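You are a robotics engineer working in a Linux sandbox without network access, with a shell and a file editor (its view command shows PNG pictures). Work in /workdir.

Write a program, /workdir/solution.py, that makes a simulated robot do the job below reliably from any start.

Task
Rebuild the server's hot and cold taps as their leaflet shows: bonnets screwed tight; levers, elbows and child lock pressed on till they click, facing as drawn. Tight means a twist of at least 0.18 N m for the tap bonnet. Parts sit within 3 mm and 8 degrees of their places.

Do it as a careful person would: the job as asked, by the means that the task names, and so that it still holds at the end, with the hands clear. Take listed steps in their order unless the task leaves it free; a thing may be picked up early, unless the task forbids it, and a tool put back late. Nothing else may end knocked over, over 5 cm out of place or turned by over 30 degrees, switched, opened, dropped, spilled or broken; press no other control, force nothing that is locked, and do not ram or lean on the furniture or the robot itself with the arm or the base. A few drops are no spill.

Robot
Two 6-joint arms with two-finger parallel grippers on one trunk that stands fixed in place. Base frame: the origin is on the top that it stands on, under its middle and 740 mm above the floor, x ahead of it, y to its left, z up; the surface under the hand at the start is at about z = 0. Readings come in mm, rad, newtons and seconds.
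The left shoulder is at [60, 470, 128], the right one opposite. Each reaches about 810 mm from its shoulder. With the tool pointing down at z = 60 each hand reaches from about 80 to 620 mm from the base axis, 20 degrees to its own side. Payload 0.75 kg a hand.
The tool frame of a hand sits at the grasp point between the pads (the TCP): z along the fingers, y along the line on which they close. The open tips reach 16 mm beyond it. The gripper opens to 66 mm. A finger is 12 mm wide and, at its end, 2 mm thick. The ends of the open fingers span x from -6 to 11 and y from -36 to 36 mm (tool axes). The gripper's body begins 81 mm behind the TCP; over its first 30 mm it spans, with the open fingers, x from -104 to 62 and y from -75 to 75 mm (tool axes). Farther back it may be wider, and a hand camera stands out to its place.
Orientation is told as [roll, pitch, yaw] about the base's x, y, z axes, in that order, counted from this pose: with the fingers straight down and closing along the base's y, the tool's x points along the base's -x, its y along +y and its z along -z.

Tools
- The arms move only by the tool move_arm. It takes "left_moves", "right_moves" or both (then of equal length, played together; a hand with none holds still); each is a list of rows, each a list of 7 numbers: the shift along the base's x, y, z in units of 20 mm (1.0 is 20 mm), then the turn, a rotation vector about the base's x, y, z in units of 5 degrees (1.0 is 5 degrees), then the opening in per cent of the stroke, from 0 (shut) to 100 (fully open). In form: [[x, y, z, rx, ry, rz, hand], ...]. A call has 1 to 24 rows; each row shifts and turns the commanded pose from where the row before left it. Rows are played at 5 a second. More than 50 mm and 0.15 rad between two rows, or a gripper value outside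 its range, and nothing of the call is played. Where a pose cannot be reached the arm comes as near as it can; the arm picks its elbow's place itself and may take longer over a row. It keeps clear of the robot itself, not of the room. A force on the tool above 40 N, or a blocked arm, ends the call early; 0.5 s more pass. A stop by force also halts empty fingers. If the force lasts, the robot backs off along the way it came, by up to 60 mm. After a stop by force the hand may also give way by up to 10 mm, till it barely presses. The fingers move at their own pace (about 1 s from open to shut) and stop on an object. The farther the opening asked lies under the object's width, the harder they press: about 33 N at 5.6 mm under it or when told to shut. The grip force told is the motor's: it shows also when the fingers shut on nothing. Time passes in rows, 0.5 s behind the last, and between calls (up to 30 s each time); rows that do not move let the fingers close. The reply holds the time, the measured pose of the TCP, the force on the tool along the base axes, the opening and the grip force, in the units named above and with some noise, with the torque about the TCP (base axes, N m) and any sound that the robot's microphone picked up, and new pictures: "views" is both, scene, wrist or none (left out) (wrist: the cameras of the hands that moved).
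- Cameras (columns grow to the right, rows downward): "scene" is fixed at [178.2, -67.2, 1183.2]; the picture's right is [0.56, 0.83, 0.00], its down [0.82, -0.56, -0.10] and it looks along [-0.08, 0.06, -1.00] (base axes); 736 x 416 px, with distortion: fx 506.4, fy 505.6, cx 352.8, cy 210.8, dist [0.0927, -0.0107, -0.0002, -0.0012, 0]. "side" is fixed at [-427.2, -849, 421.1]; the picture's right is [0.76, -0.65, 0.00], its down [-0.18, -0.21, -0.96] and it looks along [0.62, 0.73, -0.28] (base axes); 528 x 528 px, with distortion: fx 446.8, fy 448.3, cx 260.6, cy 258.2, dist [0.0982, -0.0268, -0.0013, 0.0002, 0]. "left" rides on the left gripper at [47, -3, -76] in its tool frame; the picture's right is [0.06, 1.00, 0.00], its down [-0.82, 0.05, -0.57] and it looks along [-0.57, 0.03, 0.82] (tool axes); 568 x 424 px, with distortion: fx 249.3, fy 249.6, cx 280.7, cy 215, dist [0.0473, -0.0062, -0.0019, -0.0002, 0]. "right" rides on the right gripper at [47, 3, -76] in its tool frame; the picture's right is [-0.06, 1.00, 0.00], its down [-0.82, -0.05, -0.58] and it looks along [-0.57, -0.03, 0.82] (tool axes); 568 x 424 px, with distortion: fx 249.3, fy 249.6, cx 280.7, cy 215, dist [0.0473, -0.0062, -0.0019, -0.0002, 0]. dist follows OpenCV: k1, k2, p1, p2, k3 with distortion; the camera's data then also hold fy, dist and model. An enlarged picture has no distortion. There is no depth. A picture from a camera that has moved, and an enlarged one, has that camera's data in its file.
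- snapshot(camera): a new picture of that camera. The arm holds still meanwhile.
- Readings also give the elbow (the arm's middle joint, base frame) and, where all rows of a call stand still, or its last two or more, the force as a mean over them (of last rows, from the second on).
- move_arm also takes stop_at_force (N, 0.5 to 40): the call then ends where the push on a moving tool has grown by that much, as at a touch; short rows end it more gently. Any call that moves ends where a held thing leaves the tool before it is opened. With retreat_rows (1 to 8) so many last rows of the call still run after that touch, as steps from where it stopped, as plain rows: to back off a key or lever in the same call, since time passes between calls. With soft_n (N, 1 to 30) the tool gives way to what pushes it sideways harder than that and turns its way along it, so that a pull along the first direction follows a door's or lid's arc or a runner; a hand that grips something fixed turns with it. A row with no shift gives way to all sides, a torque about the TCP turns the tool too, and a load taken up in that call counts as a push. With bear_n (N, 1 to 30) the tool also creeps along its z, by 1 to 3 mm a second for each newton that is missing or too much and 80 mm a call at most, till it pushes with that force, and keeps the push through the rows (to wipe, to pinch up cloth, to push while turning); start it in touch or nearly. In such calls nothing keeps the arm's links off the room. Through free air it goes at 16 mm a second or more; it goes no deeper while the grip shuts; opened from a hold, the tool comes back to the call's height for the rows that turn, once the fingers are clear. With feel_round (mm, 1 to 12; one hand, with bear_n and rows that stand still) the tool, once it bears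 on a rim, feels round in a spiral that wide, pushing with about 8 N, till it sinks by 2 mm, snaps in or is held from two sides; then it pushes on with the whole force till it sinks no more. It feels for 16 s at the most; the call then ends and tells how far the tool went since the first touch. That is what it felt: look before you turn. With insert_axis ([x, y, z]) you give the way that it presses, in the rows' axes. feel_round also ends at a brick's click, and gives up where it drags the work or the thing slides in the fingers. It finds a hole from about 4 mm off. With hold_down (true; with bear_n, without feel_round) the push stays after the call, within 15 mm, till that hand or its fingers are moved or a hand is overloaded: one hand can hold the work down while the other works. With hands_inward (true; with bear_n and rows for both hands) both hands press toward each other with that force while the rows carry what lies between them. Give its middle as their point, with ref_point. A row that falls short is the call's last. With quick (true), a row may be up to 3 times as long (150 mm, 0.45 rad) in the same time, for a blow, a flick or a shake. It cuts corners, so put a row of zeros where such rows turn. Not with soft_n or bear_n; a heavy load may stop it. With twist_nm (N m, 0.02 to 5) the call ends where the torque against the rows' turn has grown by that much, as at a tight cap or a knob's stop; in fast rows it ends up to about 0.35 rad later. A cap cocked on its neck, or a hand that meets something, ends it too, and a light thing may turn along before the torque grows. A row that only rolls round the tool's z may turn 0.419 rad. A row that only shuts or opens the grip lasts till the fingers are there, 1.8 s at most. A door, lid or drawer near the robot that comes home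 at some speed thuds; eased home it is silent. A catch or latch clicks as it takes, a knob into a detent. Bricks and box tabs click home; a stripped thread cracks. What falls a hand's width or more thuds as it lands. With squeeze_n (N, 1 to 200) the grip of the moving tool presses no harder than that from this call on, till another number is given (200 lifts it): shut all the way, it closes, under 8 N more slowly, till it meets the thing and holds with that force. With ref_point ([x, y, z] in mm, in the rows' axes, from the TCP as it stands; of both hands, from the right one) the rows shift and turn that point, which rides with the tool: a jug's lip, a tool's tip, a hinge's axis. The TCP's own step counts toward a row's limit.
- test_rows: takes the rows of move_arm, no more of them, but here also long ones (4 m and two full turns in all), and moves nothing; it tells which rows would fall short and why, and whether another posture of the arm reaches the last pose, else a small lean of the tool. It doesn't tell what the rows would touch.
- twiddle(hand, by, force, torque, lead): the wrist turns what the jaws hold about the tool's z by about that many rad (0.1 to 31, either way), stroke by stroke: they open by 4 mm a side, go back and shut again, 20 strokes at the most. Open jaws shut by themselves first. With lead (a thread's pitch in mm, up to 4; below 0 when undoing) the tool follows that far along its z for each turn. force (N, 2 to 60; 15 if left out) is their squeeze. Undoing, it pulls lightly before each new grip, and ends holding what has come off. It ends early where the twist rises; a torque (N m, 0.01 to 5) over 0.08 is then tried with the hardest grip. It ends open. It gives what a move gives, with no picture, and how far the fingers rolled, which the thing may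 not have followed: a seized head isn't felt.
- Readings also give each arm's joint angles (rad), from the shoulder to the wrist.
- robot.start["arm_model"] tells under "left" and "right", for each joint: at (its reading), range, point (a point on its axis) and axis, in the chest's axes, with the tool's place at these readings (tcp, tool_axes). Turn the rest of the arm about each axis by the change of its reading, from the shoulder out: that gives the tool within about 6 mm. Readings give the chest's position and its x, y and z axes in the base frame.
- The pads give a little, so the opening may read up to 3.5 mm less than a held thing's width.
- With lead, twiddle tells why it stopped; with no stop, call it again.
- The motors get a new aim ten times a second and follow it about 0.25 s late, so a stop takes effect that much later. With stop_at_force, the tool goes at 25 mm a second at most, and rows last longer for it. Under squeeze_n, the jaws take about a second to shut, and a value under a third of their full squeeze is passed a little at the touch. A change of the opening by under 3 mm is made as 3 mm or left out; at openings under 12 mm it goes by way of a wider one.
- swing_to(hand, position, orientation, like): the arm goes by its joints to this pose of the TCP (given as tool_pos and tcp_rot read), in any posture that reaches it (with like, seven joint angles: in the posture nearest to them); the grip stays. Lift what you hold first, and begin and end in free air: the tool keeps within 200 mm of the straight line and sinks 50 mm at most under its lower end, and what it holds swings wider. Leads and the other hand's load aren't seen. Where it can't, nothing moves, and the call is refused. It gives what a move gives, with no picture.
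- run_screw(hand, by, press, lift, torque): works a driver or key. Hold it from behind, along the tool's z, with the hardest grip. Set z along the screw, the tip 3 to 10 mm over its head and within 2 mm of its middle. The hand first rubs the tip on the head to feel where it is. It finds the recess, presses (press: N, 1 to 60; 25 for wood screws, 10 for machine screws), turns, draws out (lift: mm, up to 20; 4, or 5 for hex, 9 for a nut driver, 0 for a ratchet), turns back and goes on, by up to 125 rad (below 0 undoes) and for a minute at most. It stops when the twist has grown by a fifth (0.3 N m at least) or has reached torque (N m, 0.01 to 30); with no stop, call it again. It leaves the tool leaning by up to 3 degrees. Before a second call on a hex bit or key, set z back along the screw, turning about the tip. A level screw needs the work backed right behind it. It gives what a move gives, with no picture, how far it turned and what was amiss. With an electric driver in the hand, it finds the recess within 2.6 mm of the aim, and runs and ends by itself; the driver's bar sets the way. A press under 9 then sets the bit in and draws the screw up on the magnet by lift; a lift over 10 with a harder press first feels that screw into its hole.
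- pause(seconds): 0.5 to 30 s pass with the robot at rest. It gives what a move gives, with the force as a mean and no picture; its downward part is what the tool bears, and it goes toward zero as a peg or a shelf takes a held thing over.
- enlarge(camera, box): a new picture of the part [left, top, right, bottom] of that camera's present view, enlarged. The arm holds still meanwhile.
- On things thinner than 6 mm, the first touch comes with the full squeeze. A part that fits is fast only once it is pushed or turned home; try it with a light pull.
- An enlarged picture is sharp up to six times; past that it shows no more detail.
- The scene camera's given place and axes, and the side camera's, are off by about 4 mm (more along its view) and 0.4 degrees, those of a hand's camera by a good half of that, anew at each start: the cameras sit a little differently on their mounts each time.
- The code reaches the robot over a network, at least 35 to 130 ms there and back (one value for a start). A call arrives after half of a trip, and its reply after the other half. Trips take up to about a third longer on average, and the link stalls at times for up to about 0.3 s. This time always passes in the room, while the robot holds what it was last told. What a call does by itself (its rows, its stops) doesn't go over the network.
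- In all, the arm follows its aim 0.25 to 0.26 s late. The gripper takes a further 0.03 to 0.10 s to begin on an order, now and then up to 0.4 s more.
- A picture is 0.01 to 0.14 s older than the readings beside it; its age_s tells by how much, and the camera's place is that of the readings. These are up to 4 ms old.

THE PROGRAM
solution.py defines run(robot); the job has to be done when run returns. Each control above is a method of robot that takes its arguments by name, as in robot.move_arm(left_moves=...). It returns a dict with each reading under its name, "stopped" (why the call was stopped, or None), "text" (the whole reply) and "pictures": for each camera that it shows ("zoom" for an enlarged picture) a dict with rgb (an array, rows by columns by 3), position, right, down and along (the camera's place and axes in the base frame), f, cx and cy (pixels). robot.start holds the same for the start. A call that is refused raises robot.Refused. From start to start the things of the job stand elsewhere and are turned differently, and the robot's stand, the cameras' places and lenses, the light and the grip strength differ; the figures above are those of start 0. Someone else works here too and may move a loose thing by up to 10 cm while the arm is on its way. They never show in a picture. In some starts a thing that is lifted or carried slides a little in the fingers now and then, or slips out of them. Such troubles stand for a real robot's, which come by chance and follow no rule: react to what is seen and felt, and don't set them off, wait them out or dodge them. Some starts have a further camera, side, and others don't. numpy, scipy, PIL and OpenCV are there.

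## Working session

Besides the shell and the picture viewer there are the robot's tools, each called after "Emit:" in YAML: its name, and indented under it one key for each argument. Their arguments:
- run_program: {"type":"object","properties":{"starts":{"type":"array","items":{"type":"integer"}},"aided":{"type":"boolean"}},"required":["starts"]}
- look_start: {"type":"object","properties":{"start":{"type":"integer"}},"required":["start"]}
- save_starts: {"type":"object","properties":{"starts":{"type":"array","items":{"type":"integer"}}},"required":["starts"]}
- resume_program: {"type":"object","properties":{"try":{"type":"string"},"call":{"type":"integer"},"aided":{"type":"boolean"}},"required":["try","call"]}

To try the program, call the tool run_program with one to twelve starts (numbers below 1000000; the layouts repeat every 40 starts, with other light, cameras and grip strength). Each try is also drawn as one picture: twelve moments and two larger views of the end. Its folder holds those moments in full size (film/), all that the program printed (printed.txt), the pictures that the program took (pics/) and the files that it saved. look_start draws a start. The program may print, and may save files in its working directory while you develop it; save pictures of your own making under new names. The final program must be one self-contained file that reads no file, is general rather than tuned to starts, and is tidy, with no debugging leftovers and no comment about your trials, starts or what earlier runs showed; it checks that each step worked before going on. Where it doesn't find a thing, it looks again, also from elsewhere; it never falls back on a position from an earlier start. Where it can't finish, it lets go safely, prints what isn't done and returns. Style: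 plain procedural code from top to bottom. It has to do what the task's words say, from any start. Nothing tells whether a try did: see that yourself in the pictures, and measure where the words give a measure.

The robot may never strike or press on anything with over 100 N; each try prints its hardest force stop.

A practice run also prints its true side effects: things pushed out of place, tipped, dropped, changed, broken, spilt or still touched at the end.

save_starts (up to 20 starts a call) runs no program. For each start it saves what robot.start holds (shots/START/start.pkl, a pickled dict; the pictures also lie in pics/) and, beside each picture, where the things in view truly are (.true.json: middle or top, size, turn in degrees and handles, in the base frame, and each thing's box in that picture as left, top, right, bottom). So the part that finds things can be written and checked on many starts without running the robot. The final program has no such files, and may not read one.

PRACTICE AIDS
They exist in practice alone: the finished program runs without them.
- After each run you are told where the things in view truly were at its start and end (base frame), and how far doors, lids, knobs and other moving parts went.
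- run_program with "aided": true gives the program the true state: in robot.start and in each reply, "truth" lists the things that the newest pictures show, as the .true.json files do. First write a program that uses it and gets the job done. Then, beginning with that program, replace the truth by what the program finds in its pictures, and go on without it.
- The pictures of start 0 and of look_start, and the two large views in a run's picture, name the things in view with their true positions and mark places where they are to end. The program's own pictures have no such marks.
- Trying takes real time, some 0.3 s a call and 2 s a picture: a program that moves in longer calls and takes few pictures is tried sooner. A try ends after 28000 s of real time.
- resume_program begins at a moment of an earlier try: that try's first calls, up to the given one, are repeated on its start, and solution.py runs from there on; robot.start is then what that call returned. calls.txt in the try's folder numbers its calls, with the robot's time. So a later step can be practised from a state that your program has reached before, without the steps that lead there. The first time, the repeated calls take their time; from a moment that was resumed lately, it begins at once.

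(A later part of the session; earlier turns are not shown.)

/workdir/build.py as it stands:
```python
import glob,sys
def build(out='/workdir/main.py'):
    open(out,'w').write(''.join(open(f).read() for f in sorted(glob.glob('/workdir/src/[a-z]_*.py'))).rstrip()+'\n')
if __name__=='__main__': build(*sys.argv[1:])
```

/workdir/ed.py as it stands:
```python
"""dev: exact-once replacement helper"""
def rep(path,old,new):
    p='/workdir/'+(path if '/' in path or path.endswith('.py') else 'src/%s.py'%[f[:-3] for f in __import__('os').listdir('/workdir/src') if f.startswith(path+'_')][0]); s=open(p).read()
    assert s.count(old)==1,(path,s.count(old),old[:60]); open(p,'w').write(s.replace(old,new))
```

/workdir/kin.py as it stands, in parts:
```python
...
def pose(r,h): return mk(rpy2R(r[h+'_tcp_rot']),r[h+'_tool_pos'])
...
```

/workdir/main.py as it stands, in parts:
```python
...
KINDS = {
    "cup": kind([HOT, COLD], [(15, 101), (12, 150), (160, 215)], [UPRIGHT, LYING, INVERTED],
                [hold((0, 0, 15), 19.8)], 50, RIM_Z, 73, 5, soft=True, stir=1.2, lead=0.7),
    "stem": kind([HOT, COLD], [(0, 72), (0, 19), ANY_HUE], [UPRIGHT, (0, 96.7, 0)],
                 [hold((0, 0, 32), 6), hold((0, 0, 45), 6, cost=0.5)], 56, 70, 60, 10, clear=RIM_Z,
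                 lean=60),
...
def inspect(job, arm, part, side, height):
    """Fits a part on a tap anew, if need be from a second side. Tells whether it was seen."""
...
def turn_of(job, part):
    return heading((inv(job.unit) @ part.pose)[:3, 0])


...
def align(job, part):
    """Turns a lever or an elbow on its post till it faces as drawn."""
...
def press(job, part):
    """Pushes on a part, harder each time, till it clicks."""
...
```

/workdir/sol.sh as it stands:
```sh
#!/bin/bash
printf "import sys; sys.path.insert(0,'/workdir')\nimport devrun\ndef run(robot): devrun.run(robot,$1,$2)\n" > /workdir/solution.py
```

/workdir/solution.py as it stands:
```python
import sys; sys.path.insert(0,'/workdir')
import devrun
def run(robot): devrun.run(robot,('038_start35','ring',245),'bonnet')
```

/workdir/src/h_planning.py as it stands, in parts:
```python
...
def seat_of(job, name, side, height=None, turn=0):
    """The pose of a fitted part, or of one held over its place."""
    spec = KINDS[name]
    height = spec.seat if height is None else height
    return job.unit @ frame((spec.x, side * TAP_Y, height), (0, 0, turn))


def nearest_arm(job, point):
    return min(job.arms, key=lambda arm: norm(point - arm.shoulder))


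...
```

```bash
cd /workdir && cat src/e_room.py src/h_planning.py src/i_searching.py
```

```text
# ---------------------------------------------------------------------------- keeping clear

def robot_body(job):
    pieces = [turned([(0, 48), (62, 48)]), turned([(62, 38), (105, 38)]),
              turned([(0, 22), (700, 22)], at=frame((0, 0, 95), (0, -20, 0)))]
    for arm in job.arms:
        foot = frame(arm.shoulder * [1, 1, 0])
        pieces += placed([turned([(0, 103), (22, 103)]), turned([(22, 68), (165, 68)]),
                          box((60, 60, 28), frame((-125, 0, 28)))], foot)
    return pieces


def obstacles(job, without=()):
    """Pieces that the arms keep clear of, each with its margin."""
    found = [(piece, 8.0) for piece in robot_body(job)]
    if job.unit is not None:
        found += [(piece, 0.5) for piece in placed(UNIT, job.unit) if piece.form != "drawn"]
    for thing in job.things:
        if not any(thing is other for other in without):
            found += [(piece, thing.doubt) for piece in placed(SHAPES[thing.kind], thing.pose)]
    return found


def clearance(job, arm, q, width, without=(), load=()):
    """The least room round hand, forearm and load, less the margins, for rows of joint angles."""
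    poses, elbow, wrist = arm_links(arm, q)
    balls = np.vstack([hand_balls(width)] + list(load))
    centres = np.einsum("nij,mj->nmi", poses[:, :3, :3], balls[:, :3]) + poses[:, None, :3, 3]
    share = np.linspace(0.15, 1, 6)[:, None]
    centres = np.concatenate([centres, wrist[:, None] + (elbow - wrist)[:, None] * share], 1)
    radii = np.r_[balls[:, 3] + balls[:, 4], np.full(6, 48.0)]
    room = (centres[..., 2] - radii).min(1) - 0.5
    room = np.minimum(np.minimum(room, 10 * room), 30.0)
    low, high = centres.min(0), centres.max(0)
    for piece, margin in obstacles(job, without):
        middle = apply(piece.at, piece.middle)
        near = norm(np.clip(middle, low, high) - middle, axis=1) < norm(piece.half) + radii + 20
        if near.any():
            gaps = distance_to(piece, centres[:, near]) - radii[near] - margin
            room = np.minimum(room, gaps.min(1))
    return room


def joint_line(arm, a, b, step=40.0, angle=0.125):
    """Rows that lead from one set of joint angles to another."""
    poses = tool_pose(arm, np.linspace(a, b, 9))
    length = norm(np.diff(poses[:, :3, 3], axis=0), axis=1).max() * 8
    turn = norm(six_of(inv(poses[:-1]) @ poses[1:])[:, 3:], axis=1).max() * 8
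    return np.linspace(a, b, int(max(length / step, turn / angle)) + 2)[1:]


def raised(arm, q, height):
    """A posture with the tool over its present place, or drawn back, at least at some height."""
    pose = tool_pose(arm, q)
    if pose[2, 3] >= height:
        return q
    inward = unit((arm.shoulder - pose[:3, 3]) * [1, 1, 0])
    for back in np.arange(0, 200, 5.0):
        higher = joints_for(arm, frame(inward * back + [0, 0, height - pose[2, 3]]) @ pose)
        if higher[2] > min(q[2] - 0.05, 0.5):
            break
    return np.clip(higher, LOWEST + arm.offsets, HIGHEST + arm.offsets)


def drawn_in(arm, yaw):
    """The posture in which an arm waits, high and near its shoulder."""
    return np.array([yaw, -0.42, 1.8, 0, 1.76, 0])


def travel(job, arm, goal, opening=None, load=()):
    """Goes to some joint angles over whatever stands in the way, and arrives moving down."""
    width = arm.width if opening is None else opening
    if not arm.order_known:
        renew_order(job, arm)
    ends = clearance(job, arm, np.array([arm.q, goal]), width, (), load)
    lowest = max(arm.pose[2, 3], tool_pose(arm, goal)[2, 3]) + 15
    best = None
    for height, inward in [(lowest, 0), (110, 0), (150, 0), (190, 0), (250, 0), (330, 0),
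                           (190, 1), (330, 1)]:
        corners = [raised(arm, q, max(height, lowest)) for q in (arm.q, goal)]
        if inward:
            corners[1:1] = [drawn_in(arm, arm.q[0]), drawn_in(arm, goal[0])]
        corners = [arm.q] + corners + [goal]
        legs = [joint_line(arm, a, b, 12.0) for a, b in zip(corners, corners[1:])]
        rooms = [clearance(job, arm, leg, width, (), load).min() for leg in legs]
        spare = min(rooms[0] - min(ends[0] - 2, 0), rooms[-1] - min(ends[1] - 2, 0),
                    min(rooms[1:-1]) - 14)
        if best is None or spare > best[0]:
            best = spare, corners
        if spare >= 0:
            break
    corners = best[1]
    path = [joint_line(arm, a, b) for a, b in zip(corners[:-2], corners[1:-1])
            if np.abs(a - b).max() > 1e-3]
    arm.opening = arm.opening if opening is None else opening
    return follow(job, arm, np.vstack(path + [joint_line(arm, corners[-2], goal, 20.0)]))


def park(job, arm):
    goal = drawn_in(arm, 0.3 * arm.side)
    if np.abs(arm.q - goal).max() > 0.1:
        travel(job, arm, goal)


def take_turn(job, arm):
    """Only one arm works at a time."""
    for other in job.arms:
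        if other is not arm:
            park(job, other)



# ---------------------------------------------------------------------------------- planning

ROOM_FOR_FINGERS = 9.0
RELAY_COST = 3.0


def seat_of(job, name, side, height=None, turn=0):
    """The pose of a fitted part, or of one held over its place."""
    spec = KINDS[name]
    height = spec.seat if height is None else height
    return job.unit @ frame((spec.x, side * TAP_Y, height), (0, 0, turn))


def nearest_arm(job, point):
    return min(job.arms, key=lambda arm: norm(point - arm.shoulder))


def cheapest(plans):
    return min(plans, key=lambda plan: plan.cost, default=Record(cost=np.inf))


def imagined(job, things):
    return Record(**{**vars(job), "things": things})


def posture_costs(job, arm, poses, starts, width, without=(), load=()):
    """How awkward it is to come down to some tool poses; infinite where it can't be done."""
    low, high = joints_for(arm, poses), joints_for(arm, starts)
    costs = np.full(len(poses), np.inf)
    ok = in_range(arm, low) & in_range(arm, high) & (high[:, 2] > 0.42)
    if ok.any():
        low, high = low[ok], high[ok]
        room = clearance(job, arm, np.vstack(np.linspace(low, high, 4)), width, without, load)
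        room = room.reshape(4, -1)
        lean = angle_between(poses[ok, :3, 2], [0, 0, -1])
        cost = ((lean / 35) ** 2 + (low[:, 5] / 2.2) ** 2 + (low[:, 3] / 1.0) ** 2
                + (np.maximum(0.8 - high[:, 2], 0) / 0.3) ** 2 + np.maximum(low[:, 4] - 1.95, 0) * 3
                + (np.maximum(low[:, 2] - 2.5, 0) / 0.2) ** 2 * (0.5 + lean / 20)
                + 1.5 * np.exp(-room[:3].min(0).clip(-2) / 3) + 1.5 * np.exp(-room[3].clip(0) / 6)
                + 3 * np.maximum(-room.min(0), 0))
        costs[ok] = np.where(room.min(0) > -1.5, cost, np.inf)
    for failed, penalty in job.failed_grips:
        apart = six_of(inv(failed) @ poses)
        costs += penalty * ((norm(apart[:, :3], axis=1) < 12) & (norm(apart[:, 3:], axis=1) < 0.4))
    return costs


def hover_height(part, grip):
    """How far over a grip the hand stops to look: clear of any part that may stand there."""
    top = heights_of(SHAPES[part.kind], part.pose)[1]
    return max(top + 25, 62) - apply(part.pose @ grip, PINCH)[2]


def ways_to_pick(job, arm, part, slants=(0,)):
    """The grips that an arm can take on a part, as tool poses in its frame, the cheapest first."""
    ways, leans = [], np.arange(-180, 180, 7.5)
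    from_above = pose_of(FINGERS_DOWN, 0) @ frame(-PINCH)
    leaning = np.array([frame(degrees=(0, lean, 0)) for lean in leans])
    for rank, way in enumerate(KINDS[part.kind].holds):
        options = []
        for start in way.frames:
            for slant in slants if abs((part.pose @ start)[2, 1]) < 0.2 else ():
                grips = start @ leaning @ frame(degrees=(slant, 0, 0)) @ from_above
                options += [Record(grip=grip, width=way.width, sort=(rank, lean, slant))
                            for grip, lean in zip(grips, leans) if (part.pose @ grip)[2, 2] < -0.55]
        if options:
            poses = part.pose @ np.array([option.grip for option in options])
            costs = posture_costs(job, arm, poses, lifted(poses, hover_height(part, options[0].grip)),
                                  way.width + ROOM_FOR_FINGERS, [part])
            for option, cost in zip(options, costs):
                option.cost = cost + way.cost + abs(option.sort[2]) / 5
            ways += [option for option in options if option.cost < np.inf]
    return sorted(ways, key=lambda way: way.cost)


def with_sight(job, costs, cameras, point, radius):
    """Adds to the cheaper costs for what the unit or the robot's body hides round a point."""
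    screens, around = placed(UNIT, job.unit) + robot_body(job), round_about(point, radius)[[0, 1, 3, 4]]
    seeing = np.full(len(costs), np.inf)
    for i in np.argsort(costs):
        if costs[i] < seeing.min():
            seeing[i] = costs[i] + 1.5 * hidden_by(screens, around, cameras[i, :3, 3]).sum()
    return seeing


def target_of(poses, above, extra, lean=65, side=None, yielding=(), hooked=None):
    """Poses to which a part may be brought, those from which it comes, and their extra costs.
    lean: the most that the tool may lean; side: the tap; yielding: things that may be brushed;
    hooked: the spring into which a stem is put."""
    return Record(poses=poses, above=above, extra=np.array(extra), lean=lean, side=side,
                  yielding=list(yielding), hooked=hooked)


def goal_costs(job, arm, part, grip, width, target):
    grip = grip @ KINDS[part.kind].cant
    poses = target.poses @ grip
    if target.hooked:
        load = covering_balls(placed(SHAPES[part.kind], inv(grip)), 0.5)
        costs = posture_costs(job, arm, poses, target.above @ grip, width, [part, target.hooked], load)
        costs = with_sight(job, costs + target.extra, poses @ arm.mount, place_of(target.hooked), 5)
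    else:
        costs = posture_costs(job, arm, poses, target.above @ grip, width + KINDS[part.kind].opens,
                              [part] + target.yielding) + target.extra
    return np.where(angle_between(poses[:, :3, 2], [0, 0, -1]) < target.lean, costs, np.inf)


def plan_move(job, arm, part, ways, target, *further):
    """The best of some grips with which the arm can bring a part to a target, and further ones."""
    best, tried = Record(cost=np.inf), set()
    for way in ways:
        if way.cost + target.extra.min() >= best.cost:
            break
        if not (KINDS[part.kind].round and way.sort in tried):
            tried.add(way.sort)
            cost = way.cost + sum(goal_costs(job, arm, part, way.grip, way.width, each).min()
                                  for each in (target, *further))
            best = cheapest([best, Record(cost=cost, arm=arm, part=part, way=way, target=target)])
    return best


def tap_target(job, name, side):
    """The poses in which a part may be let go on its tap; a wrong heading costs extra."""
    spec, turns = KINDS[name], np.arange(-180, 180, 15)
    poses = np.array([seat_of(job, name, side, spec.let_go, turn) for turn in turns])
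    return target_of(poses, lifted(poses, spec.clear + 14 - spec.let_go),
                     np.where(spec.round | (turns == 0), 0, 1.5 + np.abs(turns) / 90), spec.lean, side,
                     [part for part in job.things if name == "ring" and part.side == side])


def plan_fitting(job, part, side):
    target = tap_target(job, part.kind, side)
    return cheapest(plan_move(job, arm, part, ways_to_pick(job, arm, part), target)
                    for arm in job.arms)


def free_spots(job, part, side):
    """A few places on the top, well apart, where a part for some tap can be put down."""
    spots = np.array([(x, y, 0.0) for x in range(0, 460, 20) for y in range(-340, 341, 20)])
    room = np.min([distance_to(piece, spots + [0, 0, height]) for height in (5, 100)
                   for piece, _ in obstacles(job, [part])], 0) - footprint(part.kind) / 2
    far = [norm((spots - nearest_arm(job, place).shoulder)[:, :2], axis=1)
           for place in (place_of(part), seat_of(job, part.kind, side)[:3, 3])]
    costs = np.maximum(np.abs(np.array(far) - 380) - 90, 0).sum(0) + 3 * np.maximum(70 - room, 0)
    chosen = []
    for i in np.argsort(costs):
        if room[i] > 25 and len(chosen) < 3 and all(norm(spots[i] - s) > 90 for s in chosen):
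            chosen.append(spots[i])
    return chosen


def onward_cost(job, part, side):
    """What it takes to go on from a pose: to fit the part, or else to stand it upright first."""
    halfway = [way.cost + RELAY_COST + 4 for arm in job.arms for way in ways_to_pick(job, arm, part)
               if way.grip[2, 2] < -0.62 and part.pose[2, 2] < 0.5]
    return min([plan_fitting(job, part, side).cost, 20] + halfway)


def plan_relay(job, part, side):
    """Where to put a part down so that it can be fitted, or stood upright, more easily."""
    name, best, spots = part.kind, Record(cost=np.inf), free_spots(job, part, side)
    ways = [ways_to_pick(job, arm, part) for arm in job.arms]
    if not any(ways):
        ways = [ways_to_pick(job, arm, part, (-20, -10, 10, 20)) for arm in job.arms]
    others = imagined(job, [other for other in job.things if other is not part])
    rests = sorted(KINDS[name].rests, key=lambda rest: -(resting(name, rest)[2] @ part.pose[2]))
    for rest in sorted(rests, key=lambda rest: rest != UPRIGHT) if spots and any(ways) else ():
        poses, extra = [], []
        if best.cost < 16 or resting(name, rest)[2, 2] < -0.5:
            continue
        for spot in spots if rest == UPRIGHT else spots[:1]:
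            for turn in range(0, 360, 30):
                poses.append(frame(spot, (0, 0, turn)) @ resting(name, rest))
                if turn == 0 or not (rest == UPRIGHT and KINDS[name].round):
                    onward = onward_cost(others, thing(name, poses[-1]), side)
                extra.append(RELAY_COST + onward)
        target = target_of(np.array(poses), lifted(np.array(poses), 40), extra)
        best = cheapest([best] + [plan_move(job, arm, part, own, target)
                                  for arm, own in zip(job.arms, ways)])
    return best


def shut_in(job, spring):
    """Whether a spring stands under a tap, or so near the unit that the fingers hardly get at it."""
    if spring.pose[2, 2] < 0.9:
        return False
    way_up = place_of(spring) + np.outer(np.arange(10, 70, 5), [0, 0, 1])
    stems = [thing("stem", seat_of(job, "stem", side), doubt=0.5) for side in (HOT, COLD)]
    ways = [way for arm in job.arms for way in ways_to_pick(imagined(job, stems), arm, spring)]
    return cheapest(ways).cost > 5 or any(distance_to(piece, way_up).min() < 7.5
                                          for piece in solid(placed(UNIT, job.unit)))


def plan_hooking(job, spring):
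    """How to put a stem's end into a spring, at a slant where there is no room above it."""
    poses, extra = [], []
    for tilt, way in [(0, 0)] + [(t, w) for t in (12, 24, 34) for w in np.radians(range(0, 360, 30))]:
        slanted = frame(spring.pose[:3, 3] + [0, 0, 12], tilt * np.array([np.cos(way), np.sin(way), 0]))
        poses += [slanted @ frame((0, 0, tilt / 10 - 6), (0, 0, turn)) for turn in range(0, 360, 30)]
        extra += [tilt / 15] * 12
    target = target_of(np.array(poses), np.array(poses) @ frame((0, 0, 75)), extra, hooked=spring)
    onward = tap_target(job, "stem", wanted(job, "stem")[0])
    return cheapest(
        plan_move(job, arm, stem, [way for way in ways_to_pick(job, arm, stem) if way.sort[0] == 1
                                   and abs(way.sort[1]) < 31], target, onward)
        for stem in likeliest(job, "stem") for arm in job.arms)


def likeliest(job, name):
    return sorted(loose(job, name), key=lambda part: -part.quality)[:len(wanted(job, name))]


def choose_plan(job, name):
    """The next move for the parts of one kind: which of them goes to which tap, and how."""
    sides = wanted(job, name)
    for spring in likeliest(job, "spring") if name == "stem" else ():
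        plan = plan_hooking(job, spring) if shut_in(job, spring) else cheapest([])
        if plan.cost < np.inf:
            return plan
    pairings = [[(part, side, plan_fitting(job, part, side))
                 for part, side in zip(likeliest(job, name), order)]
                for order in (sides, sides[::-1])[:len(sides)]]
    pairing = min(pairings, key=lambda pairs: sum(min(plan.cost, 12) for _, _, plan in pairs))
    for part, side, plan in sorted(pairing, key=lambda pair: pair[2].cost):
        if plan.cost > RELAY_COST + 1:
            plan = cheapest([plan, plan_relay(job, part, side)])
        if plan.cost < np.inf:
            return plan
    return None


# --------------------------------------------------------------------------------- searching

SURE = 0.66


def scene_view(job, window=None):
    """The scene camera's picture, or a part of it, with that camera's place corrected."""
    if window is None:
        picture = job.robot.snapshot(camera="scene")["pictures"]["scene"]
    else:
        picture = job.robot.enlarge(camera="scene", box=window)["pictures"]["zoom"]
    return make_view(picture, job.scene_shift @ camera_pose(picture))


def find_unit(job, view):
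    poses = [frame((x, y, 0), (0, 0, turn))
             for x in (120, 260, 400) for y in (-130, 0, 130) for turn in range(-16, 17, 8)]
    found = locate(view, UNIT, poses, 90, 3, (15, 15, 0.1, 0.01, 0.01, 5), keep=4)
    if found.quality > 0.55 and found.count > 200:
        job.unit = found.pose


def find_leaflet(job, view):
    poses = [frame((x, y, 0), (0, 0, turn))
             for x in (400, 520) for y in (-150, 0, 150) for turn in range(-15, 16, 3)]
    found = locate(view, SHAPES["leaflet"], poses, 90, 6, (15, 15, 0.1, 0.01, 0.01, 5), keep=5)
    if found.quality > 0.65 and found.count > 50:
        forget(job, loose(job, "leaflet"))
        job.things.append(thing("leaflet", found.pose, doubt=10))


def find_fixtures(job):
    """Finds the tap unit and the leaflet roughly: from above, or else with the hands' cameras."""
    for arm in [None] + job.arms:
        if arm:
            take_turn(job, arm)
            travel(job, arm, drawn_in(arm, -0.8 * arm.side))
        view = hand_view(job, arm) if arm else scene_view(job)
        if job.unit is None:
            find_unit(job, view)
        if not loose(job, "leaflet"):
            find_leaflet(job, view)
        if job.unit is not None and loose(job, "leaflet"):
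            break
    return job.unit is not None


def align_scene(job):
    """Corrects the scene camera's place by the tap unit, which the arms have measured."""
    view = scene_view(job)
    found = locate(view, UNIT, [job.unit], 25, 2, (15, 15, 5, 0.5, 0.5, 2))
    if found.quality > 0.55:
        job.scene_shift = job.unit @ inv(found.pose)
        view.pose = job.scene_shift @ view.pose
        find_leaflet(job, view)
    return view


def go_look(job, arm, point, distance, anew=False):
    """Brings the open hand's camera to where it has a free sight of a point and round it; anew:
    from another side."""
    take_turn(job, arm)
    poses = np.array([pointing(arm, point, lean, roll, (12, 0, distance))
                      for lean in range(-30, 46, 15) for roll in range(-150, 151, 30)])
    q = joints_for(arm, poses)
    turn = np.abs(q[:, 5] - arm.q[5])
    costs = posture_costs(job, arm, poses, poses, STROKE) + 0.3 * turn + 6 * anew * (turn < 1.3)
    if point[2] < MANIFOLD_Z:
        costs = with_sight(job, costs, poses @ arm.mount, point, 16)
    return costs.min() < np.inf and travel(job, arm, q[costs.argmin()], STROKE)


def look_closer(job, part, arm=None):
    """Replaces a find by what a close picture shows there."""
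    place = place_of(part)
    arm = arm or nearest_arm(job, place)
    arrived = go_look(job, arm, place, 100)
    forget(job, [part])
    if arrived:
        scan(job, hand_view(job, arm, round_about(place, 65)))
    if not any(norm(place_of(other) - place) < 20 for other in loose(job, part.kind)):
        job.found_empty.append(place)


def table_spots(job):
    """Points on the top where a part may lie."""
    spots = np.array([(x, y, 10.0) for x in range(-120, 630, 30) for y in range(-540, 541, 30)])
    free = within_reach(job, spots)
    for piece in robot_body(job) + placed(UNIT[:1], job.unit):
        free &= distance_to(piece, spots) > 4
    for leaflet in loose(job, "leaflet"):
        x, y, _ = apply(inv(leaflet.pose), spots).T
        free &= (x < 0) | (np.abs(y) > 215)
    return spots[free]


def unseen_in(view, spots):
    seen = [in_sight(view, spots + offset) for offset in round_about(np.zeros(3), 12)]
    return spots[~np.all(seen, 0)]


def missing(job, names):
    return [name for name in names
            if sum(part.quality > SURE for part in loose(job, name)) < len(wanted(job, name))]


def search(job, names, everywhere):
    """Looks for parts of some kinds: from above, then with the hands, either where that view is
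    blocked or everywhere."""
    for arm in job.arms:
        park(job, arm)
    spots = unseen = table_spots(job)
    size, u = np.array(job.scene.size), pixels(job.scene, spots)
    for corner in np.ndindex(4, 4):
        low = np.array(corner) / 3 * 0.7 * size
        if ((u > low) & (u < low + 0.3 * size)).all(1).sum() > 3:
            view = scene_view(job, [int(x) for x in np.r_[low, low + 0.3 * size]])
            scan(job, view)
            unseen = unseen_in(view, unseen)
    for name in names:
        for part in likeliest(job, name):
            if part.quality <= SURE:
                look_closer(job, part)
    unseen = spots if everywhere else unseen
    while len(unseen) and missing(job, names):
        crowd = (norm(unseen[:, None] - unseen, axis=2) < 80).sum(1)
        spot = unseen[np.argmax(crowd * np.exp(-norm(unseen - job.unit[:3, 3], axis=1) / 120))]
        arm = nearest_arm(job, spot)
        if go_look(job, arm, spot, 150):
            view = hand_view(job, arm, round_about(spot, 100))
            scan(job, view)
            unseen = unseen_in(view, unseen)
        unseen = unseen[norm(unseen - spot, axis=1) > 50]
    job.dropped.update(missing(job, names))
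    for name in KINDS:
        surplus = sorted(loose(job, name), key=lambda part: -part.quality)[len(wanted(job, name)):]
        forget(job, [part for part in surplus if part.quality < 0.75])
```

```bash
cd /workdir && cat > tmp/e.py <<'E'
from ed import rep
rep('k','''    for _ in range(3):
        if (KINDS[part.kind].round or align(job, part)) and press(job, part):
            part.pose = seat_of(job, part.kind, part.side)
            return True
        inspect(job, nearest_arm(job, part.pose[:3, 3]), part, part.side, KINDS[part.kind].seat + 1)
    return False
''','''    spec, arm = KINDS[part.kind], nearest_arm(job, part.pose[:3, 3])
    for _ in range(3):
        clicked = (spec.round or align(job, part)) and press(job, part)
        inspect(job, arm, part, part.side, spec.seat + 1 - clicked)
        if clicked:
            return spec.round or abs(turn_of(job, part)) < 8
    return False
''')
E
PYTHONPATH=. python tmp/e.py && python build.py && ./sol.sh None None && cat an.py lo.sh
```

```text
"""dev: anomalies of a batch"""
import sys,glob,re
for d in sorted(glob.glob('runs/%s*'%sys.argv[1]),key=lambda d:int(d.split('start')[1])):
    L=open(d+'/out.txt').read().split('\n'); out=[]; step=''; n={}
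    for l in L:
        l=re.sub(r'\.0([\],])',r'\1',l.strip().replace(', ',',')); t=l.split(None,1)[-1] if l else ''
        t=re.sub(' +',' ',t).replace('<move_arm> {} ','')
        m=re.search(r'STEP (.*) cpu',t)
        if m: step=m.group(1)
        bad=re.search(r'FAILED|NOT HELD|False|stopped|PUT BACK|thud|crack|REFUSED|failed|reach|Error|ABORT|HOOK|logerr|missing \[\'',t) and 'play' not in t
        m=re.search(r'INSPECT (.*?) -?1 True q(\S+).* tilt(\d+) turn(-?\d+)',t)
        if m and (int(m.group(3))>7 or float(m.group(2))<.55 or (abs(int(m.group(4)))>3 and re.search('lever|elbow',m.group(1)))): bad=1
        m=re.search(r'held q(\S+) w\S+ d \[(.*?)\] \[(.*?)\]',t)
        if m and (float(m.group(1))<.5 or max(abs(float(x)) for x in m.group(2).split(','))>2.5 or max(abs(float(x)) for x in m.group(3).split(','))>4): bad=1
        if 'SEARCHED [' in t: bad=1
        if 'snap' in t: bad=0
        if bad:
            k=(step,re.sub(r'[-\d.]+','',t)[:25]); n[k]=n.get(k,0)+1
            if n[k]<=2: out.append('  '+step[:6]+' '+re.sub(r'us q\S+ \S+ ','',t).replace('out of reach,approached as far as the arm can','OOR')[:int(sys.argv[2]) if len(sys.argv)>2 else 140])
    print(d[5:],L[-2].strip()); print('\n'.join(out))
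#!/bin/bash
# compact log view: lo.sh RUN [from] [to]
sed -e 's/^ *//' -e 's/, /,/g' -e 's/\.0\([],]\)/\1/g' -e 's/<move_arm> {} //' runs/$1/out.txt | awk -v a=${2:-0} -v b=${3:-99999} '{n=substr($2,2)+0; if(n>=a&&n<=b){$1="";print}}' | cut -c2-${W:-190}
```

Emit:
run_program:
  starts: [1004,1005,1008,1010,1014,1016,1017,1022]
  aided: true

```text
start 1004: the program ran to its end; ended at 1311 s after 784 calls; force stops 0; side effects: none; picture: runs/042_start1004/film.png
truly, at the start (base frame, mm): valve cup middle [261.0, 472.0, 10.0], turned 94.0 degrees; valve stem middle [305.0, -2.0, 30.0], turned 51.0 degrees; valve spring middle [388.0, 302.0, 8.0], turned 78.0 degrees; sealing ring middle [317.0, 389.0, 21.0], turned -84.0 degrees; valve cup middle [381.0, 97.0, 10.0], turned -81.0 degrees; valve stem middle [196.0, -155.0, 26.0], turned 70.0 degrees; sealing ring middle [267.0, -215.0, 21.0], turned -115.0 degrees; tap bonnet middle [115.0, 198.0, 12.0], turned 4.0 degrees; red tap lever middle [184.0, -54.0, 13.0], turned 78.0 degrees; inlet elbow middle [89.0, 94.0, 8.0], turned 177.0 degrees; tap bonnet middle [137.0, -288.0, 12.0], turned -3.0 degrees; blue tap lever middle [375.0, 155.0, 10.0], turned 84.0 degrees; inlet elbow middle [60.0, -156.0, 8.0], turned 38.0 degrees; child lock button middle [102.0, -82.0, 7.0], turned 135.0 degrees; tap parts block middle [322.0, 341.0, 10.0], turned -84.0 degrees; tap parts block middle [287.0, -172.0, 10.0], turned -115.0 degrees
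truly, at the end (base frame, mm): valve cup middle [242.0, 138.0, 60.0], turned 51.0 degrees; valve spring middle [242.0, 137.0, 81.0], turned 74.0 degrees; sealing ring middle [243.0, 138.0, 69.0], turned -128.0 degrees; valve cup middle [242.0, 42.0, 60.0], turned -99.0 degrees; valve stem middle [242.0, 42.0, 82.0], turned 81.0 degrees; sealing ring middle [242.0, 42.0, 69.0], turned -69.0 degrees; tap bonnet middle [242.0, 138.0, 83.0], turned 14.0 degrees; red tap lever middle [221.0, 138.0, 108.0], turned -89.0 degrees; inlet elbow middle [314.0, 138.0, 78.0], turned -91.0 degrees; tap bonnet middle [242.0, 42.0, 83.0], turned -29.0 degrees; blue tap lever middle [221.0, 42.0, 104.0], turned -89.0 degrees; inlet elbow middle [314.0, 42.0, 78.0], turned -91.0 degrees; child lock button middle [242.0, 138.0, 121.0], turned 162.0 degrees; tap parts block middle [322.0, 340.0, 10.0], turned -84.0 degrees
Both taps are rebuilt.

start 1005: the program ran to its end; ended at 1335 s after 888 calls; force stops 0; side effects: none; picture: runs/042_start1005/film.png
truly, at the start (base frame, mm): valve cup middle [148.0, 176.0, 10.0], turned -145.0 degrees; valve stem middle [322.0, 75.0, 30.0], turned 115.0 degrees; valve spring middle [90.0, 285.0, 8.0], turned -24.0 degrees; sealing ring middle [303.0, 292.0, 21.0], turned -74.0 degrees; valve cup middle [293.0, -393.0, 10.0], turned 130.0 degrees; valve stem middle [514.0, -319.0, 26.0], turned 155.0 degrees; valve spring middle [331.0, 137.0, 8.0], turned 43.0 degrees; sealing ring middle [312.0, -335.0, 21.0], turned -88.0 degrees; tap bonnet middle [431.0, -75.0, 12.0], turned 164.0 degrees; red tap lever middle [74.0, -172.0, 13.0], turned 37.0 degrees; inlet elbow middle [462.0, 145.0, 8.0], turned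 61.0 degrees; tap bonnet middle [151.0, -34.0, 12.0], turned 113.0 degrees; blue tap lever middle [189.0, 108.0, 10.0], turned -141.0 degrees; inlet elbow middle [443.0, -302.0, 8.0], turned 69.0 degrees; child lock button middle [164.0, 36.0, 7.0], turned -87.0 degrees; tap parts block middle [310.0, -287.0, 10.0], turned -88.0 degrees
truly, at the end (base frame, mm): valve cup middle [292.0, 38.0, 60.0], turned -127.0 degrees; valve stem middle [292.0, 38.0, 82.0], turned 80.0 degrees; valve spring middle [293.0, 38.0, 81.0], turned -9.0 degrees; sealing ring middle [292.0, 38.0, 69.0], turned -119.0 degrees; valve cup middle [292.0, -58.0, 60.0], turned 175.0 degrees; valve stem middle [292.0, -58.0, 82.0], turned -165.0 degrees; valve spring middle [293.0, -57.0, 81.0], turned 28.0 degrees; sealing ring middle [292.0, -58.0, 69.0], turned -59.0 degrees; tap bonnet middle [292.0, -58.0, 83.0], turned -179.0 degrees; red tap lever middle [271.0, 38.0, 108.0], turned -90.0 degrees; inlet elbow middle [364.0, -58.0, 78.0], turned -90.0 degrees; tap bonnet middle [292.0, 38.0, 83.0], turned 74.0 degrees; blue tap lever middle [271.0, -58.0, 104.0], turned -89.0 degrees; inlet elbow middle [364.0, 38.0, 78.0], turned -90.0 degrees; child lock button middle [292.0, 38.0, 121.0], turned -99.0 degrees; tap parts block middle [310.0, -287.0, 10.0], turned -88.0 degrees
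Both taps are rebuilt.

start 1008: the program ran to its end; ended at 1255 s after 753 calls; force stops 1, the hardest at 40 N; side effects: none; picture: runs/042_start1008/film.png
truly, at the start (base frame, mm): valve cup middle [219.0, -21.0, 10.0], turned 167.0 degrees; valve stem middle [92.0, -54.0, 26.0], turned -141.0 degrees; valve spring middle [464.0, 233.0, 8.0], turned 21.0 degrees; sealing ring middle [379.0, 208.0, 21.0], turned -101.0 degrees; valve cup middle [283.0, -382.0, 10.0], turned 32.0 degrees; valve stem middle [454.0, -84.0, 26.0], turned 143.0 degrees; valve spring middle [278.0, -206.0, 8.0], turned 99.0 degrees; sealing ring middle [404.0, -352.0, 21.0], turned -105.0 degrees; tap bonnet middle [222.0, -144.0, 12.0], turned -131.0 degrees; red tap lever middle [154.0, -346.0, 13.0], turned 60.0 degrees; inlet elbow middle [137.0, 99.0, 8.0], turned 63.0 degrees; tap bonnet middle [206.0, -266.0, 12.0], turned -165.0 degrees; blue tap lever middle [315.0, 350.0, 10.0], turned -35.0 degrees; inlet elbow middle [114.0, -197.0, 8.0], turned -114.0 degrees; child lock button middle [117.0, -7.0, 7.0], turned -63.0 degrees; tap parts block middle [370.0, 161.0, 10.0], turned -101.0 degrees
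truly, at the end (base frame, mm): valve cup middle [292.0, -12.0, 60.0], turned -168.0 degrees; valve stem middle [292.0, -108.0, 82.0], turned 169.0 degrees; valve spring middle [291.0, -12.0, 81.0], turned -36.0 degrees; sealing ring middle [292.0, -11.0, 69.0], turned -101.0 degrees; valve cup middle [292.0, -108.0, 60.0], turned 84.0 degrees; valve stem middle [292.0, -12.0, 82.0], turned 165.0 degrees; valve spring middle [291.0, -107.0, 81.0], turned 117.0 degrees; sealing ring middle [291.0, -107.0, 69.0], turned -59.0 degrees; tap bonnet middle [292.0, -108.0, 83.0], turned -131.0 degrees; red tap lever middle [271.0, -12.0, 108.0], turned -89.0 degrees; inlet elbow middle [364.0, -12.0, 78.0], turned -92.0 degrees; tap bonnet middle [292.0, -12.0, 83.0], turned 153.0 degrees; blue tap lever middle [271.0, -108.0, 104.0], turned -90.0 degrees; inlet elbow middle [364.0, -108.0, 78.0], turned -91.0 degrees; child lock button middle [292.0, -12.0, 121.0], turned -50.0 degrees; tap parts block middle [416.0, -305.0, 10.0], turned -105.0 degrees
Both taps are rebuilt.

start 1010: the program ran to its end; ended at 1593 s after 894 calls; force stops 0; side effects: none; picture: runs/042_start1010/film.png
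truly, at the start (base frame, mm): valve cup middle [449.0, -41.0, 10.0], turned 28.0 degrees; valve stem middle [412.0, 205.0, 26.0], turned -106.0 degrees; valve spring middle [290.0, 11.0, 12.0], turned 97.0 degrees; sealing ring middle [313.0, 255.0, 21.0], turned -94.0 degrees; valve cup middle [213.0, -24.0, 10.0], turned -90.0 degrees; valve stem middle [418.0, 51.0, 26.0], turned 81.0 degrees; valve spring middle [113.0, -324.0, 8.0], turned 80.0 degrees; sealing ring middle [409.0, -275.0, 21.0], turned -111.0 degrees; tap bonnet middle [189.0, 79.0, 12.0], turned -119.0 degrees; red tap lever middle [283.0, -268.0, 13.0], turned 49.0 degrees; inlet elbow middle [428.0, 133.0, 8.0], turned 168.0 degrees; tap bonnet middle [217.0, -440.0, 12.0], turned 104.0 degrees; blue tap lever middle [414.0, 366.0, 10.0], turned -171.0 degrees; inlet elbow middle [51.0, -149.0, 8.0], turned -12.0 degrees; child lock button middle [329.0, -438.0, 7.0], turned 167.0 degrees; tap parts block middle [310.0, 207.0, 10.0], turned -94.0 degrees
truly, at the end (base frame, mm): valve cup middle [292.0, -108.0, 60.0], turned 35.0 degrees; valve stem middle [292.0, -108.0, 82.0], turned -152.0 degrees; valve spring middle [292.0, -12.0, 81.0], turned 113.0 degrees; sealing ring middle [292.0, -12.0, 69.0], turned -107.0 degrees; valve cup middle [292.0, -12.0, 60.0], turned -68.0 degrees; valve stem middle [292.0, -12.0, 82.0], turned 69.0 degrees; valve spring middle [292.0, -108.0, 81.0], turned 65.0 degrees; sealing ring middle [292.0, -108.0, 69.0], turned -78.0 degrees; tap bonnet middle [292.0, -12.0, 83.0], turned -105.0 degrees; red tap lever middle [272.0, -11.0, 108.0], turned -92.0 degrees; inlet elbow middle [364.0, -12.0, 78.0], turned -91.0 degrees; tap bonnet middle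 [292.0, -108.0, 83.0], turned 142.0 degrees; blue tap lever middle [271.0, -108.0, 104.0], turned -91.0 degrees; inlet elbow middle [364.0, -108.0, 78.0], turned -90.0 degrees; child lock button middle [292.0, -12.0, 121.0], turned -134.0 degrees; tap parts block middle [310.0, 207.0, 10.0], turned -94.0 degrees
Both taps are rebuilt.

start 1014: the program ran to its end; ended at 1265 s after 800 calls; force stops 0; side effects: none; picture: runs/042_start1014/film.png
truly, at the start (base frame, mm): valve cup middle [353.0, -36.0, 10.0], turned 18.0 degrees; valve stem middle [65.0, 104.0, 26.0], turned 37.0 degrees; valve spring middle [-19.0, 135.0, 8.0], turned 91.0 degrees; sealing ring middle [356.0, 270.0, 21.0], turned -103.0 degrees; valve cup middle [311.0, -158.0, 10.0], turned -179.0 degrees; valve stem middle [269.0, 7.0, 30.0], turned -29.0 degrees; valve spring middle [362.0, -197.0, 8.0], turned -167.0 degrees; sealing ring middle [297.0, -325.0, 21.0], turned -89.0 degrees; tap bonnet middle [201.0, 352.0, 12.0], turned 24.0 degrees; red tap lever middle [194.0, -171.0, 13.0], turned -144.0 degrees; inlet elbow middle [115.0, 72.0, 8.0], turned -134.0 degrees; tap bonnet middle [34.0, -206.0, 12.0], turned -102.0 degrees; blue tap lever middle [145.0, 144.0, 10.0], turned -175.0 degrees; inlet elbow middle [388.0, -330.0, 8.0], turned -122.0 degrees; child lock button middle [79.0, -314.0, 7.0], turned 88.0 degrees; tap parts block middle [345.0, 223.0, 10.0], turned -103.0 degrees
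truly, at the end (base frame, mm): valve cup middle [242.0, 38.0, 60.0], turned 98.0 degrees; valve spring middle [242.0, 37.0, 81.0], turned 166.0 degrees; sealing ring middle [242.0, 38.0, 69.0], turned -131.0 degrees; valve cup middle [242.0, -59.0, 60.0], turned -161.0 degrees; valve stem middle [241.0, -58.0, 82.0], turned 31.0 degrees; valve spring middle [241.0, -58.0, 81.0], turned -149.0 degrees; sealing ring middle [241.0, -58.0, 69.0], turned -36.0 degrees; tap bonnet middle [242.0, 38.0, 83.0], turned -62.0 degrees; red tap lever middle [222.0, 38.0, 108.0], turned -91.0 degrees; inlet elbow middle [314.0, 38.0, 78.0], turned -88.0 degrees; tap bonnet middle [242.0, -58.0, 83.0], turned -134.0 degrees; blue tap lever middle [221.0, -58.0, 104.0], turned -90.0 degrees; inlet elbow middle [314.0, -58.0, 78.0], turned -90.0 degrees; child lock button middle [242.0, 38.0, 121.0], turned 58.0 degrees; tap parts block middle [296.0, -277.0, 10.0], turned -89.0 degrees; tap parts block middle [345.0, 223.0, 10.0], turned -103.0 degrees
Both taps are rebuilt.

start 1016: the program ran to its end; ended at 1698 s after 790 calls; force stops 0; side effects: none; picture: runs/042_start1016/film.png
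truly, at the start (base frame, mm): valve cup middle [175.0, 338.0, 10.0], turned -80.0 degrees; valve stem middle [287.0, 422.0, 26.0], turned 90.0 degrees; valve spring middle [243.0, 477.0, 8.0], turned -15.0 degrees; sealing ring middle [306.0, 363.0, 21.0], turned -93.0 degrees; valve cup middle [193.0, 238.0, 10.0], turned -145.0 degrees; valve stem middle [137.0, -17.0, 26.0], turned 4.0 degrees; valve spring middle [105.0, -132.0, 8.0], turned 50.0 degrees; sealing ring middle [325.0, -182.0, 21.0], turned -79.0 degrees; tap bonnet middle [22.0, 220.0, 12.0], turned 85.0 degrees; red tap lever middle [191.0, -141.0, 13.0], turned -168.0 degrees; inlet elbow middle [101.0, 316.0, 8.0], turned 97.0 degrees; tap bonnet middle [82.0, 32.0, 12.0], turned 1.0 degrees; blue tap lever middle [142.0, 93.0, 10.0], turned 78.0 degrees; inlet elbow middle [30.0, -79.0, 8.0], turned -9.0 degrees; child lock button middle [223.0, -250.0, 7.0], turned 84.0 degrees; tap parts block middle [304.0, 315.0, 10.0], turned -93.0 degrees
truly, at the end (base frame, mm): valve cup middle [242.0, 42.0, 60.0], turned -100.0 degrees; valve stem middle [241.0, 138.0, 82.0], turned 45.0 degrees; sealing ring middle [242.0, 138.0, 69.0], turned -111.0 degrees; valve cup middle [241.0, 138.0, 60.0], turned -155.0 degrees; valve stem middle [242.0, 42.0, 82.0], turned 17.0 degrees; valve spring middle [242.0, 138.0, 81.0], turned 81.0 degrees; sealing ring middle [242.0, 41.0, 69.0], turned -34.0 degrees; tap bonnet middle [242.0, 42.0, 83.0], turned 132.0 degrees; red tap lever middle [191.0, -141.0, 13.0], turned -168.0 degrees; inlet elbow middle [441.0, 333.0, 8.0], turned -60.0 degrees; tap bonnet middle [242.0, 138.0, 83.0], turned -58.0 degrees; blue tap lever middle [142.0, 93.0, 10.0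], turned 78.0 degrees; inlet elbow middle [314.0, 42.0, 78.0], turned -89.0 degrees; child lock button middle [223.0, -250.0, 7.0], turned 84.0 degrees; tap parts block middle [304.0, 315.0, 10.0], turned -93.0 degrees
The elbow was not found, or it would not go into its place.
Not done: elbow, red lever, blue lever, lock

start 1017: the program ran to its end; ended at 299 s after 111 calls; force stops 0; side effects: none; picture: runs/042_start1017/film.png
truly, at the start (base frame, mm): valve cup middle [352.0, 271.0, 10.0], turned 168.0 degrees; valve stem middle [479.0, 26.0, 26.0], turned 152.0 degrees; valve spring middle [326.0, 192.0, 8.0], turned 28.0 degrees; sealing ring middle [428.0, 303.0, 21.0], turned -91.0 degrees; valve cup middle [507.0, -221.0, 10.0], turned -134.0 degrees; valve stem middle [319.0, -184.0, 26.0], turned -111.0 degrees; valve spring middle [411.0, -306.0, 8.0], turned 102.0 degrees; sealing ring middle [379.0, -234.0, 21.0], turned -104.0 degrees; tap bonnet middle [552.0, 349.0, 12.0], turned -83.0 degrees; red tap lever middle [289.0, -248.0, 13.0], turned -116.0 degrees; inlet elbow middle [252.0, 194.0, 8.0], turned -129.0 degrees; tap bonnet middle [78.0, -133.0, 12.0], turned 58.0 degrees; blue tap lever middle [443.0, 388.0, 10.0], turned 158.0 degrees; inlet elbow middle [122.0, -25.0, 8.0], turned 35.0 degrees; child lock button middle [467.0, -237.0, 7.0], turned -93.0 degrees; tap parts block middle [391.0, -187.0, 10.0], turned -104.0 degrees
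truly, at the end (base frame, mm): valve cup middle [352.0, 271.0, 10.0], turned 168.0 degrees; valve stem middle [479.0, 26.0, 26.0], turned 152.0 degrees; valve spring middle [326.0, 192.0, 8.0], turned 28.0 degrees; sealing ring middle [428.0, 303.0, 21.0], turned -91.0 degrees; valve cup middle [507.0, -221.0, 10.0], turned -134.0 degrees; valve stem middle [319.0, -184.0, 26.0], turned -111.0 degrees; valve spring middle [411.0, -306.0, 8.0], turned 102.0 degrees; sealing ring middle [379.0, -234.0, 21.0], turned -104.0 degrees; tap bonnet middle [552.0, 349.0, 12.0], turned -83.0 degrees; red tap lever middle [289.0, -248.0, 13.0], turned -116.0 degrees; inlet elbow middle [252.0, 194.0, 8.0], turned -129.0 degrees; tap bonnet middle [78.0, -133.0, 12.0], turned 58.0 degrees; blue tap lever middle [443.0, 388.0, 10.0], turned 158.0 degrees; inlet elbow middle [122.0, -25.0, 8.0], turned 35.0 degrees; child lock button middle [467.0, -237.0, 7.0], turned -93.0 degrees; tap parts block middle [427.0, 255.0, 10.0], turned -91.0 degrees
^^^^
RuntimeError: dev: search too long

start 1022: the program ran to its end; ended at 431 s after 207 calls; force stops 0; side effects: none; picture: runs/042_start1022/film.png
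truly, at the start (base frame, mm): valve cup middle [258.0, -81.0, 10.0], turned -3.0 degrees; valve stem middle [193.0, 243.0, 26.0], turned -176.0 degrees; valve spring middle [405.0, 96.0, 6.0], turned 85.0 degrees; sealing ring middle [320.0, 421.0, 21.0], turned -108.0 degrees; valve cup middle [217.0, -256.0, 10.0], turned -31.0 degrees; valve stem middle [56.0, -201.0, 26.0], turned -148.0 degrees; valve spring middle [232.0, -168.0, 8.0], turned 68.0 degrees; sealing ring middle [329.0, -174.0, 21.0], turned -97.0 degrees; tap bonnet middle [410.0, 366.0, 12.0], turned 177.0 degrees; red tap lever middle [237.0, -313.0, 13.0], turned -63.0 degrees; inlet elbow middle [456.0, 425.0, 8.0], turned 21.0 degrees; tap bonnet middle [476.0, -114.0, 12.0], turned -147.0 degrees; blue tap lever middle [180.0, 300.0, 10.0], turned 98.0 degrees; inlet elbow middle [161.0, -119.0, 8.0], turned -94.0 degrees; child lock button middle [144.0, 25.0, 7.0], turned -17.0 degrees; tap parts block middle [335.0, -126.0, 10.0], turned -97.0 degrees
truly, at the end (base frame, mm): valve cup middle [293.0, 42.0, 80.0], turned -8.0 degrees; valve stem middle [193.0, 243.0, 26.0], turned -176.0 degrees; valve spring middle [405.0, 96.0, 6.0], turned 85.0 degrees; sealing ring middle [320.0, 421.0, 21.0], turned -108.0 degrees; valve cup middle [292.0, 42.0, 60.0], turned -9.0 degrees; valve stem middle [56.0, -201.0, 26.0], turned -148.0 degrees; valve spring middle [232.0, -168.0, 8.0], turned 68.0 degrees; sealing ring middle [329.0, -174.0, 21.0], turned -97.0 degrees; tap bonnet middle [410.0, 366.0, 12.0], turned 177.0 degrees; red tap lever middle [237.0, -313.0, 13.0], turned -63.0 degrees; inlet elbow middle [456.0, 425.0, 8.0], turned 21.0 degrees; tap bonnet middle [476.0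, -114.0, 12.0], turned -147.0 degrees; blue tap lever middle [180.0, 300.0, 10.0], turned 98.0 degrees; inlet elbow middle [161.0, -119.0, 8.0], turned -94.0 degrees; child lock button middle [144.0, 25.0, 7.0], turned -17.0 degrees; tap parts block middle [305.0, 376.0, 10.0], turned -108.0 degrees
^^^^
RuntimeError: dev: search too long
```

```bash
cd /workdir; python an.py 042 150
```

```text
042_start1004 1310.8 #784 END cpu 224
  stem #129 INSPECT stem 1 False q1.00 col0.85 [-0,-0,0] tilt0 turn0 pic24 TRUE [243,41] z[56,108] yaw86 tilt0
  stem #150 SEARCHED ['stem'] missing [] ['stem[305,-1,30] q0.70n']
042_start1005 1335.3 #888 END cpu 143
  spring #166 look False q0.04 col0.00 d [0,0,0] pic32
  spring #167 MOVE FAILED
  spring #223 INSPECT spring -1 True q0.72 col0.98 [-7.7,13.9,32.1] tilt58 turn0 pic45 TRUE [293,-56] z[73,90] yaw28 tilt4
  spring #240 NOT HELD q0.11 w0.6 d [-0,-0,-0] [0,0,0] pic48 TRUE [293,-56] z[73,90] yaw28 tilt4
  spring #240 PUT BACK spring
  spring #242 MOVE FAILED
  ring #286 settle failed [2.5,0.8]
  ring #287 MOVE FAILED
  red le #741 settle failed [1.7,6.9]
  red le #746 INSPECT red lever 1 True q0.89 col1.00 [0.1,0.2,1.5] tilt6 turn4 pic127 TRUE [271,36] z[92,124] yaw-86 tilt6
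  red le #761 INSPECT red lever 1 True q0.80 col1.00 [0.1,-0.2,-0.4] tilt4 turn-4 pic128 TRUE [271,39] z[92,124] yaw-94 tilt6
  blue l #817 INSPECT blue lever -1 True q0.86 col1.00 [0.6,-0.5,1.3] tilt6 turn-27 pic137 TRUE [273,-48] z[92,117] yaw-117 tilt6
042_start1008 1254.8 #753 END cpu 153
  spring #208 look False q0.11 col0.00 d [0,0,0] pic35
  spring #209 MOVE FAILED
  red le #632 right hand OOR: row 17 (row 17: the arm would meet the robot's body; short by 16.0 mm and 0.0 rad)
  red le #634 MOVE FAILED
  blue l #700 INSPECT blue lever -1 True q0.93 col1.00 [0.2,-0.4,1.4] tilt6 turn-46 pic120 TRUE [278,-93] z[92,117] yaw-136 tilt6
042_start1010 1593.3 #894 END cpu 258
  stem #135 HOOKED [286,35,11] TRUE [290,35] z[4,20] yaw99 tilt0
  elbow #557 held q0.49 w17.1 d [0.4,-0.1,-0.8] [2,0,0] pic106
  elbow #645 held q0.49 w15.7 d [4.6,-0.6,-6.4] [-1,3,-1] pic123
  elbow #654 stopped in row 20 (left hand): the held thing left the tool [cmd=meas]
  elbow #654 lowered False from [1.8,-0.5,2.1] to [-0.3,0.9,-9] dF [1,-4,-8] w16.5 lean 11
  elbow #661 INSPECT elbow 1 False q0.70 col0.00 [-0.8,1.1,-6.8] tilt0 turn0 pic125 TRUE [364,-108] z[64,92] yaw-90 tilt0
  elbow #668 INSPECT elbow 1 False q1.00 col0.00 [-0,0,0] tilt0 turn0 pic126 TRUE [364,-108] z[64,92] yaw-90 tilt0
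  elbow #681 SEARCHED ['elbow'] missing [] ['elbow[498,-18,10] q0.90 up-0.0']
  elbow #764 settle failed [2.4,0.2]
  elbow #765 down on elbow right h32.0 roll0 False us q0.68 [-0.6,-0.1,-1.5]
  elbow #765 PRESSED elbow False
042_start1014 1265.2 #800 END cpu 177
  cup #86 INSPECT cup 1 True q0.43 col0.09 [0.1,-0,1.3] tilt0 turn0 pic14 TRUE [242,38] z[50,70] yaw98 tilt0
  elbow #580 held q0.49 w15.5 d [0.3,0.2,0.1] [1,1,-2] pic99
  red le #679 INSPECT red lever 1 True q0.91 col1.00 [0.2,0.2,1.3] tilt5 turn-5 pic122 TRUE [221,40] z[92,124] yaw-96 tilt6
  red le #704 INSPECT red lever 1 True q0.91 col0.99 [0.4,-0.1,0.3] tilt5 turn4 pic124 TRUE [221,37] z[92,124] yaw-86 tilt6
042_start1016 1697.9 #790 END cpu 471
  cup #69 look False q0.06 col0.00 d [0,0,0] pic9
  cup #70 MOVE FAILED
  cup #78 INSPECT cup -1 False q1.00 col0.00 [0,0,0] tilt0 turn0 pic11 TRUE [241,138] z[50,70] yaw-155 tilt0
  cup #95 SEARCHED ['cup'] missing [] ['cup[230,396,10] q0.80']
  spring #179 look False q0.57 col0.17 d [0,0,0] pic35
  spring #180 MOVE FAILED
  spring #184 look False q0.62 col0.15 d [0,0,0] pic37
  spring #185 MOVE FAILED
  spring #220 INSPECT spring 1 False q1.00 col1.00 [0,0,0] tilt0 turn0 pic46 TRUE [242,41] z[73,89] yaw-96 tilt0
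  spring #241 SEARCHED ['spring'] missing [] ['spring[109,-131,7] q0.70n']
  elbow #602 settle failed [7.7,1.4]
  elbow #603 MOVE FAILED
  elbow #650 held q0.47 w17.0 d [0.2,0,-2.1] [0,-1,-1] pic115
  elbow #671 left hand OOR: row 20 (row 20: the arm would meet the robot's body; short by 15.0 mm and 0.0 rad)
  elbow #673 MOVE FAILED
  elbow #676 left hand OOR: row 24 (row 24: the arm would meet the robot's body; short by 9.0 mm and 0.0 rad)
  elbow #703 look False q0.30 col0.82 d [0,0,0] pic126
  elbow #710 look False q0.29 col0.87 d [0,0,0] pic128
  elbow #788 INSTALL FAILED elbow
042_start1017 299.3 #111 END cpu 61
   #111 DEV ABORT
042_start1022 430.8 #207 END cpu 117
  cup #68 INSPECT cup -1 False q1.08 col0.17 [-1.4,0.1,21.7] tilt0 turn14 pic7 TRUE [292,42] z[50,70] yaw-9 tilt0
  cup #94 INSPECT cup -1 True q0.64 col0.88 [2.3,2,32.6] tilt37 turn-5 pic14 TRUE [293,42] z[70,90] yaw-8 tilt0
  cup #112 NOT HELD q0.64 w0.0 d [-0,0,-0] [0,0,0] pic17 TRUE [293,42] z[70,90] yaw-8 tilt0
  cup #112 PUT BACK cup
  cup #114 MOVE FAILED
  cup #123 INSPECT cup 1 False q1.00 col0.00 [0,0,0] tilt0 turn0 pic19 TRUE [292,42] z[50,70] yaw-9 tilt0
  cup #207 DEV ABORT
```

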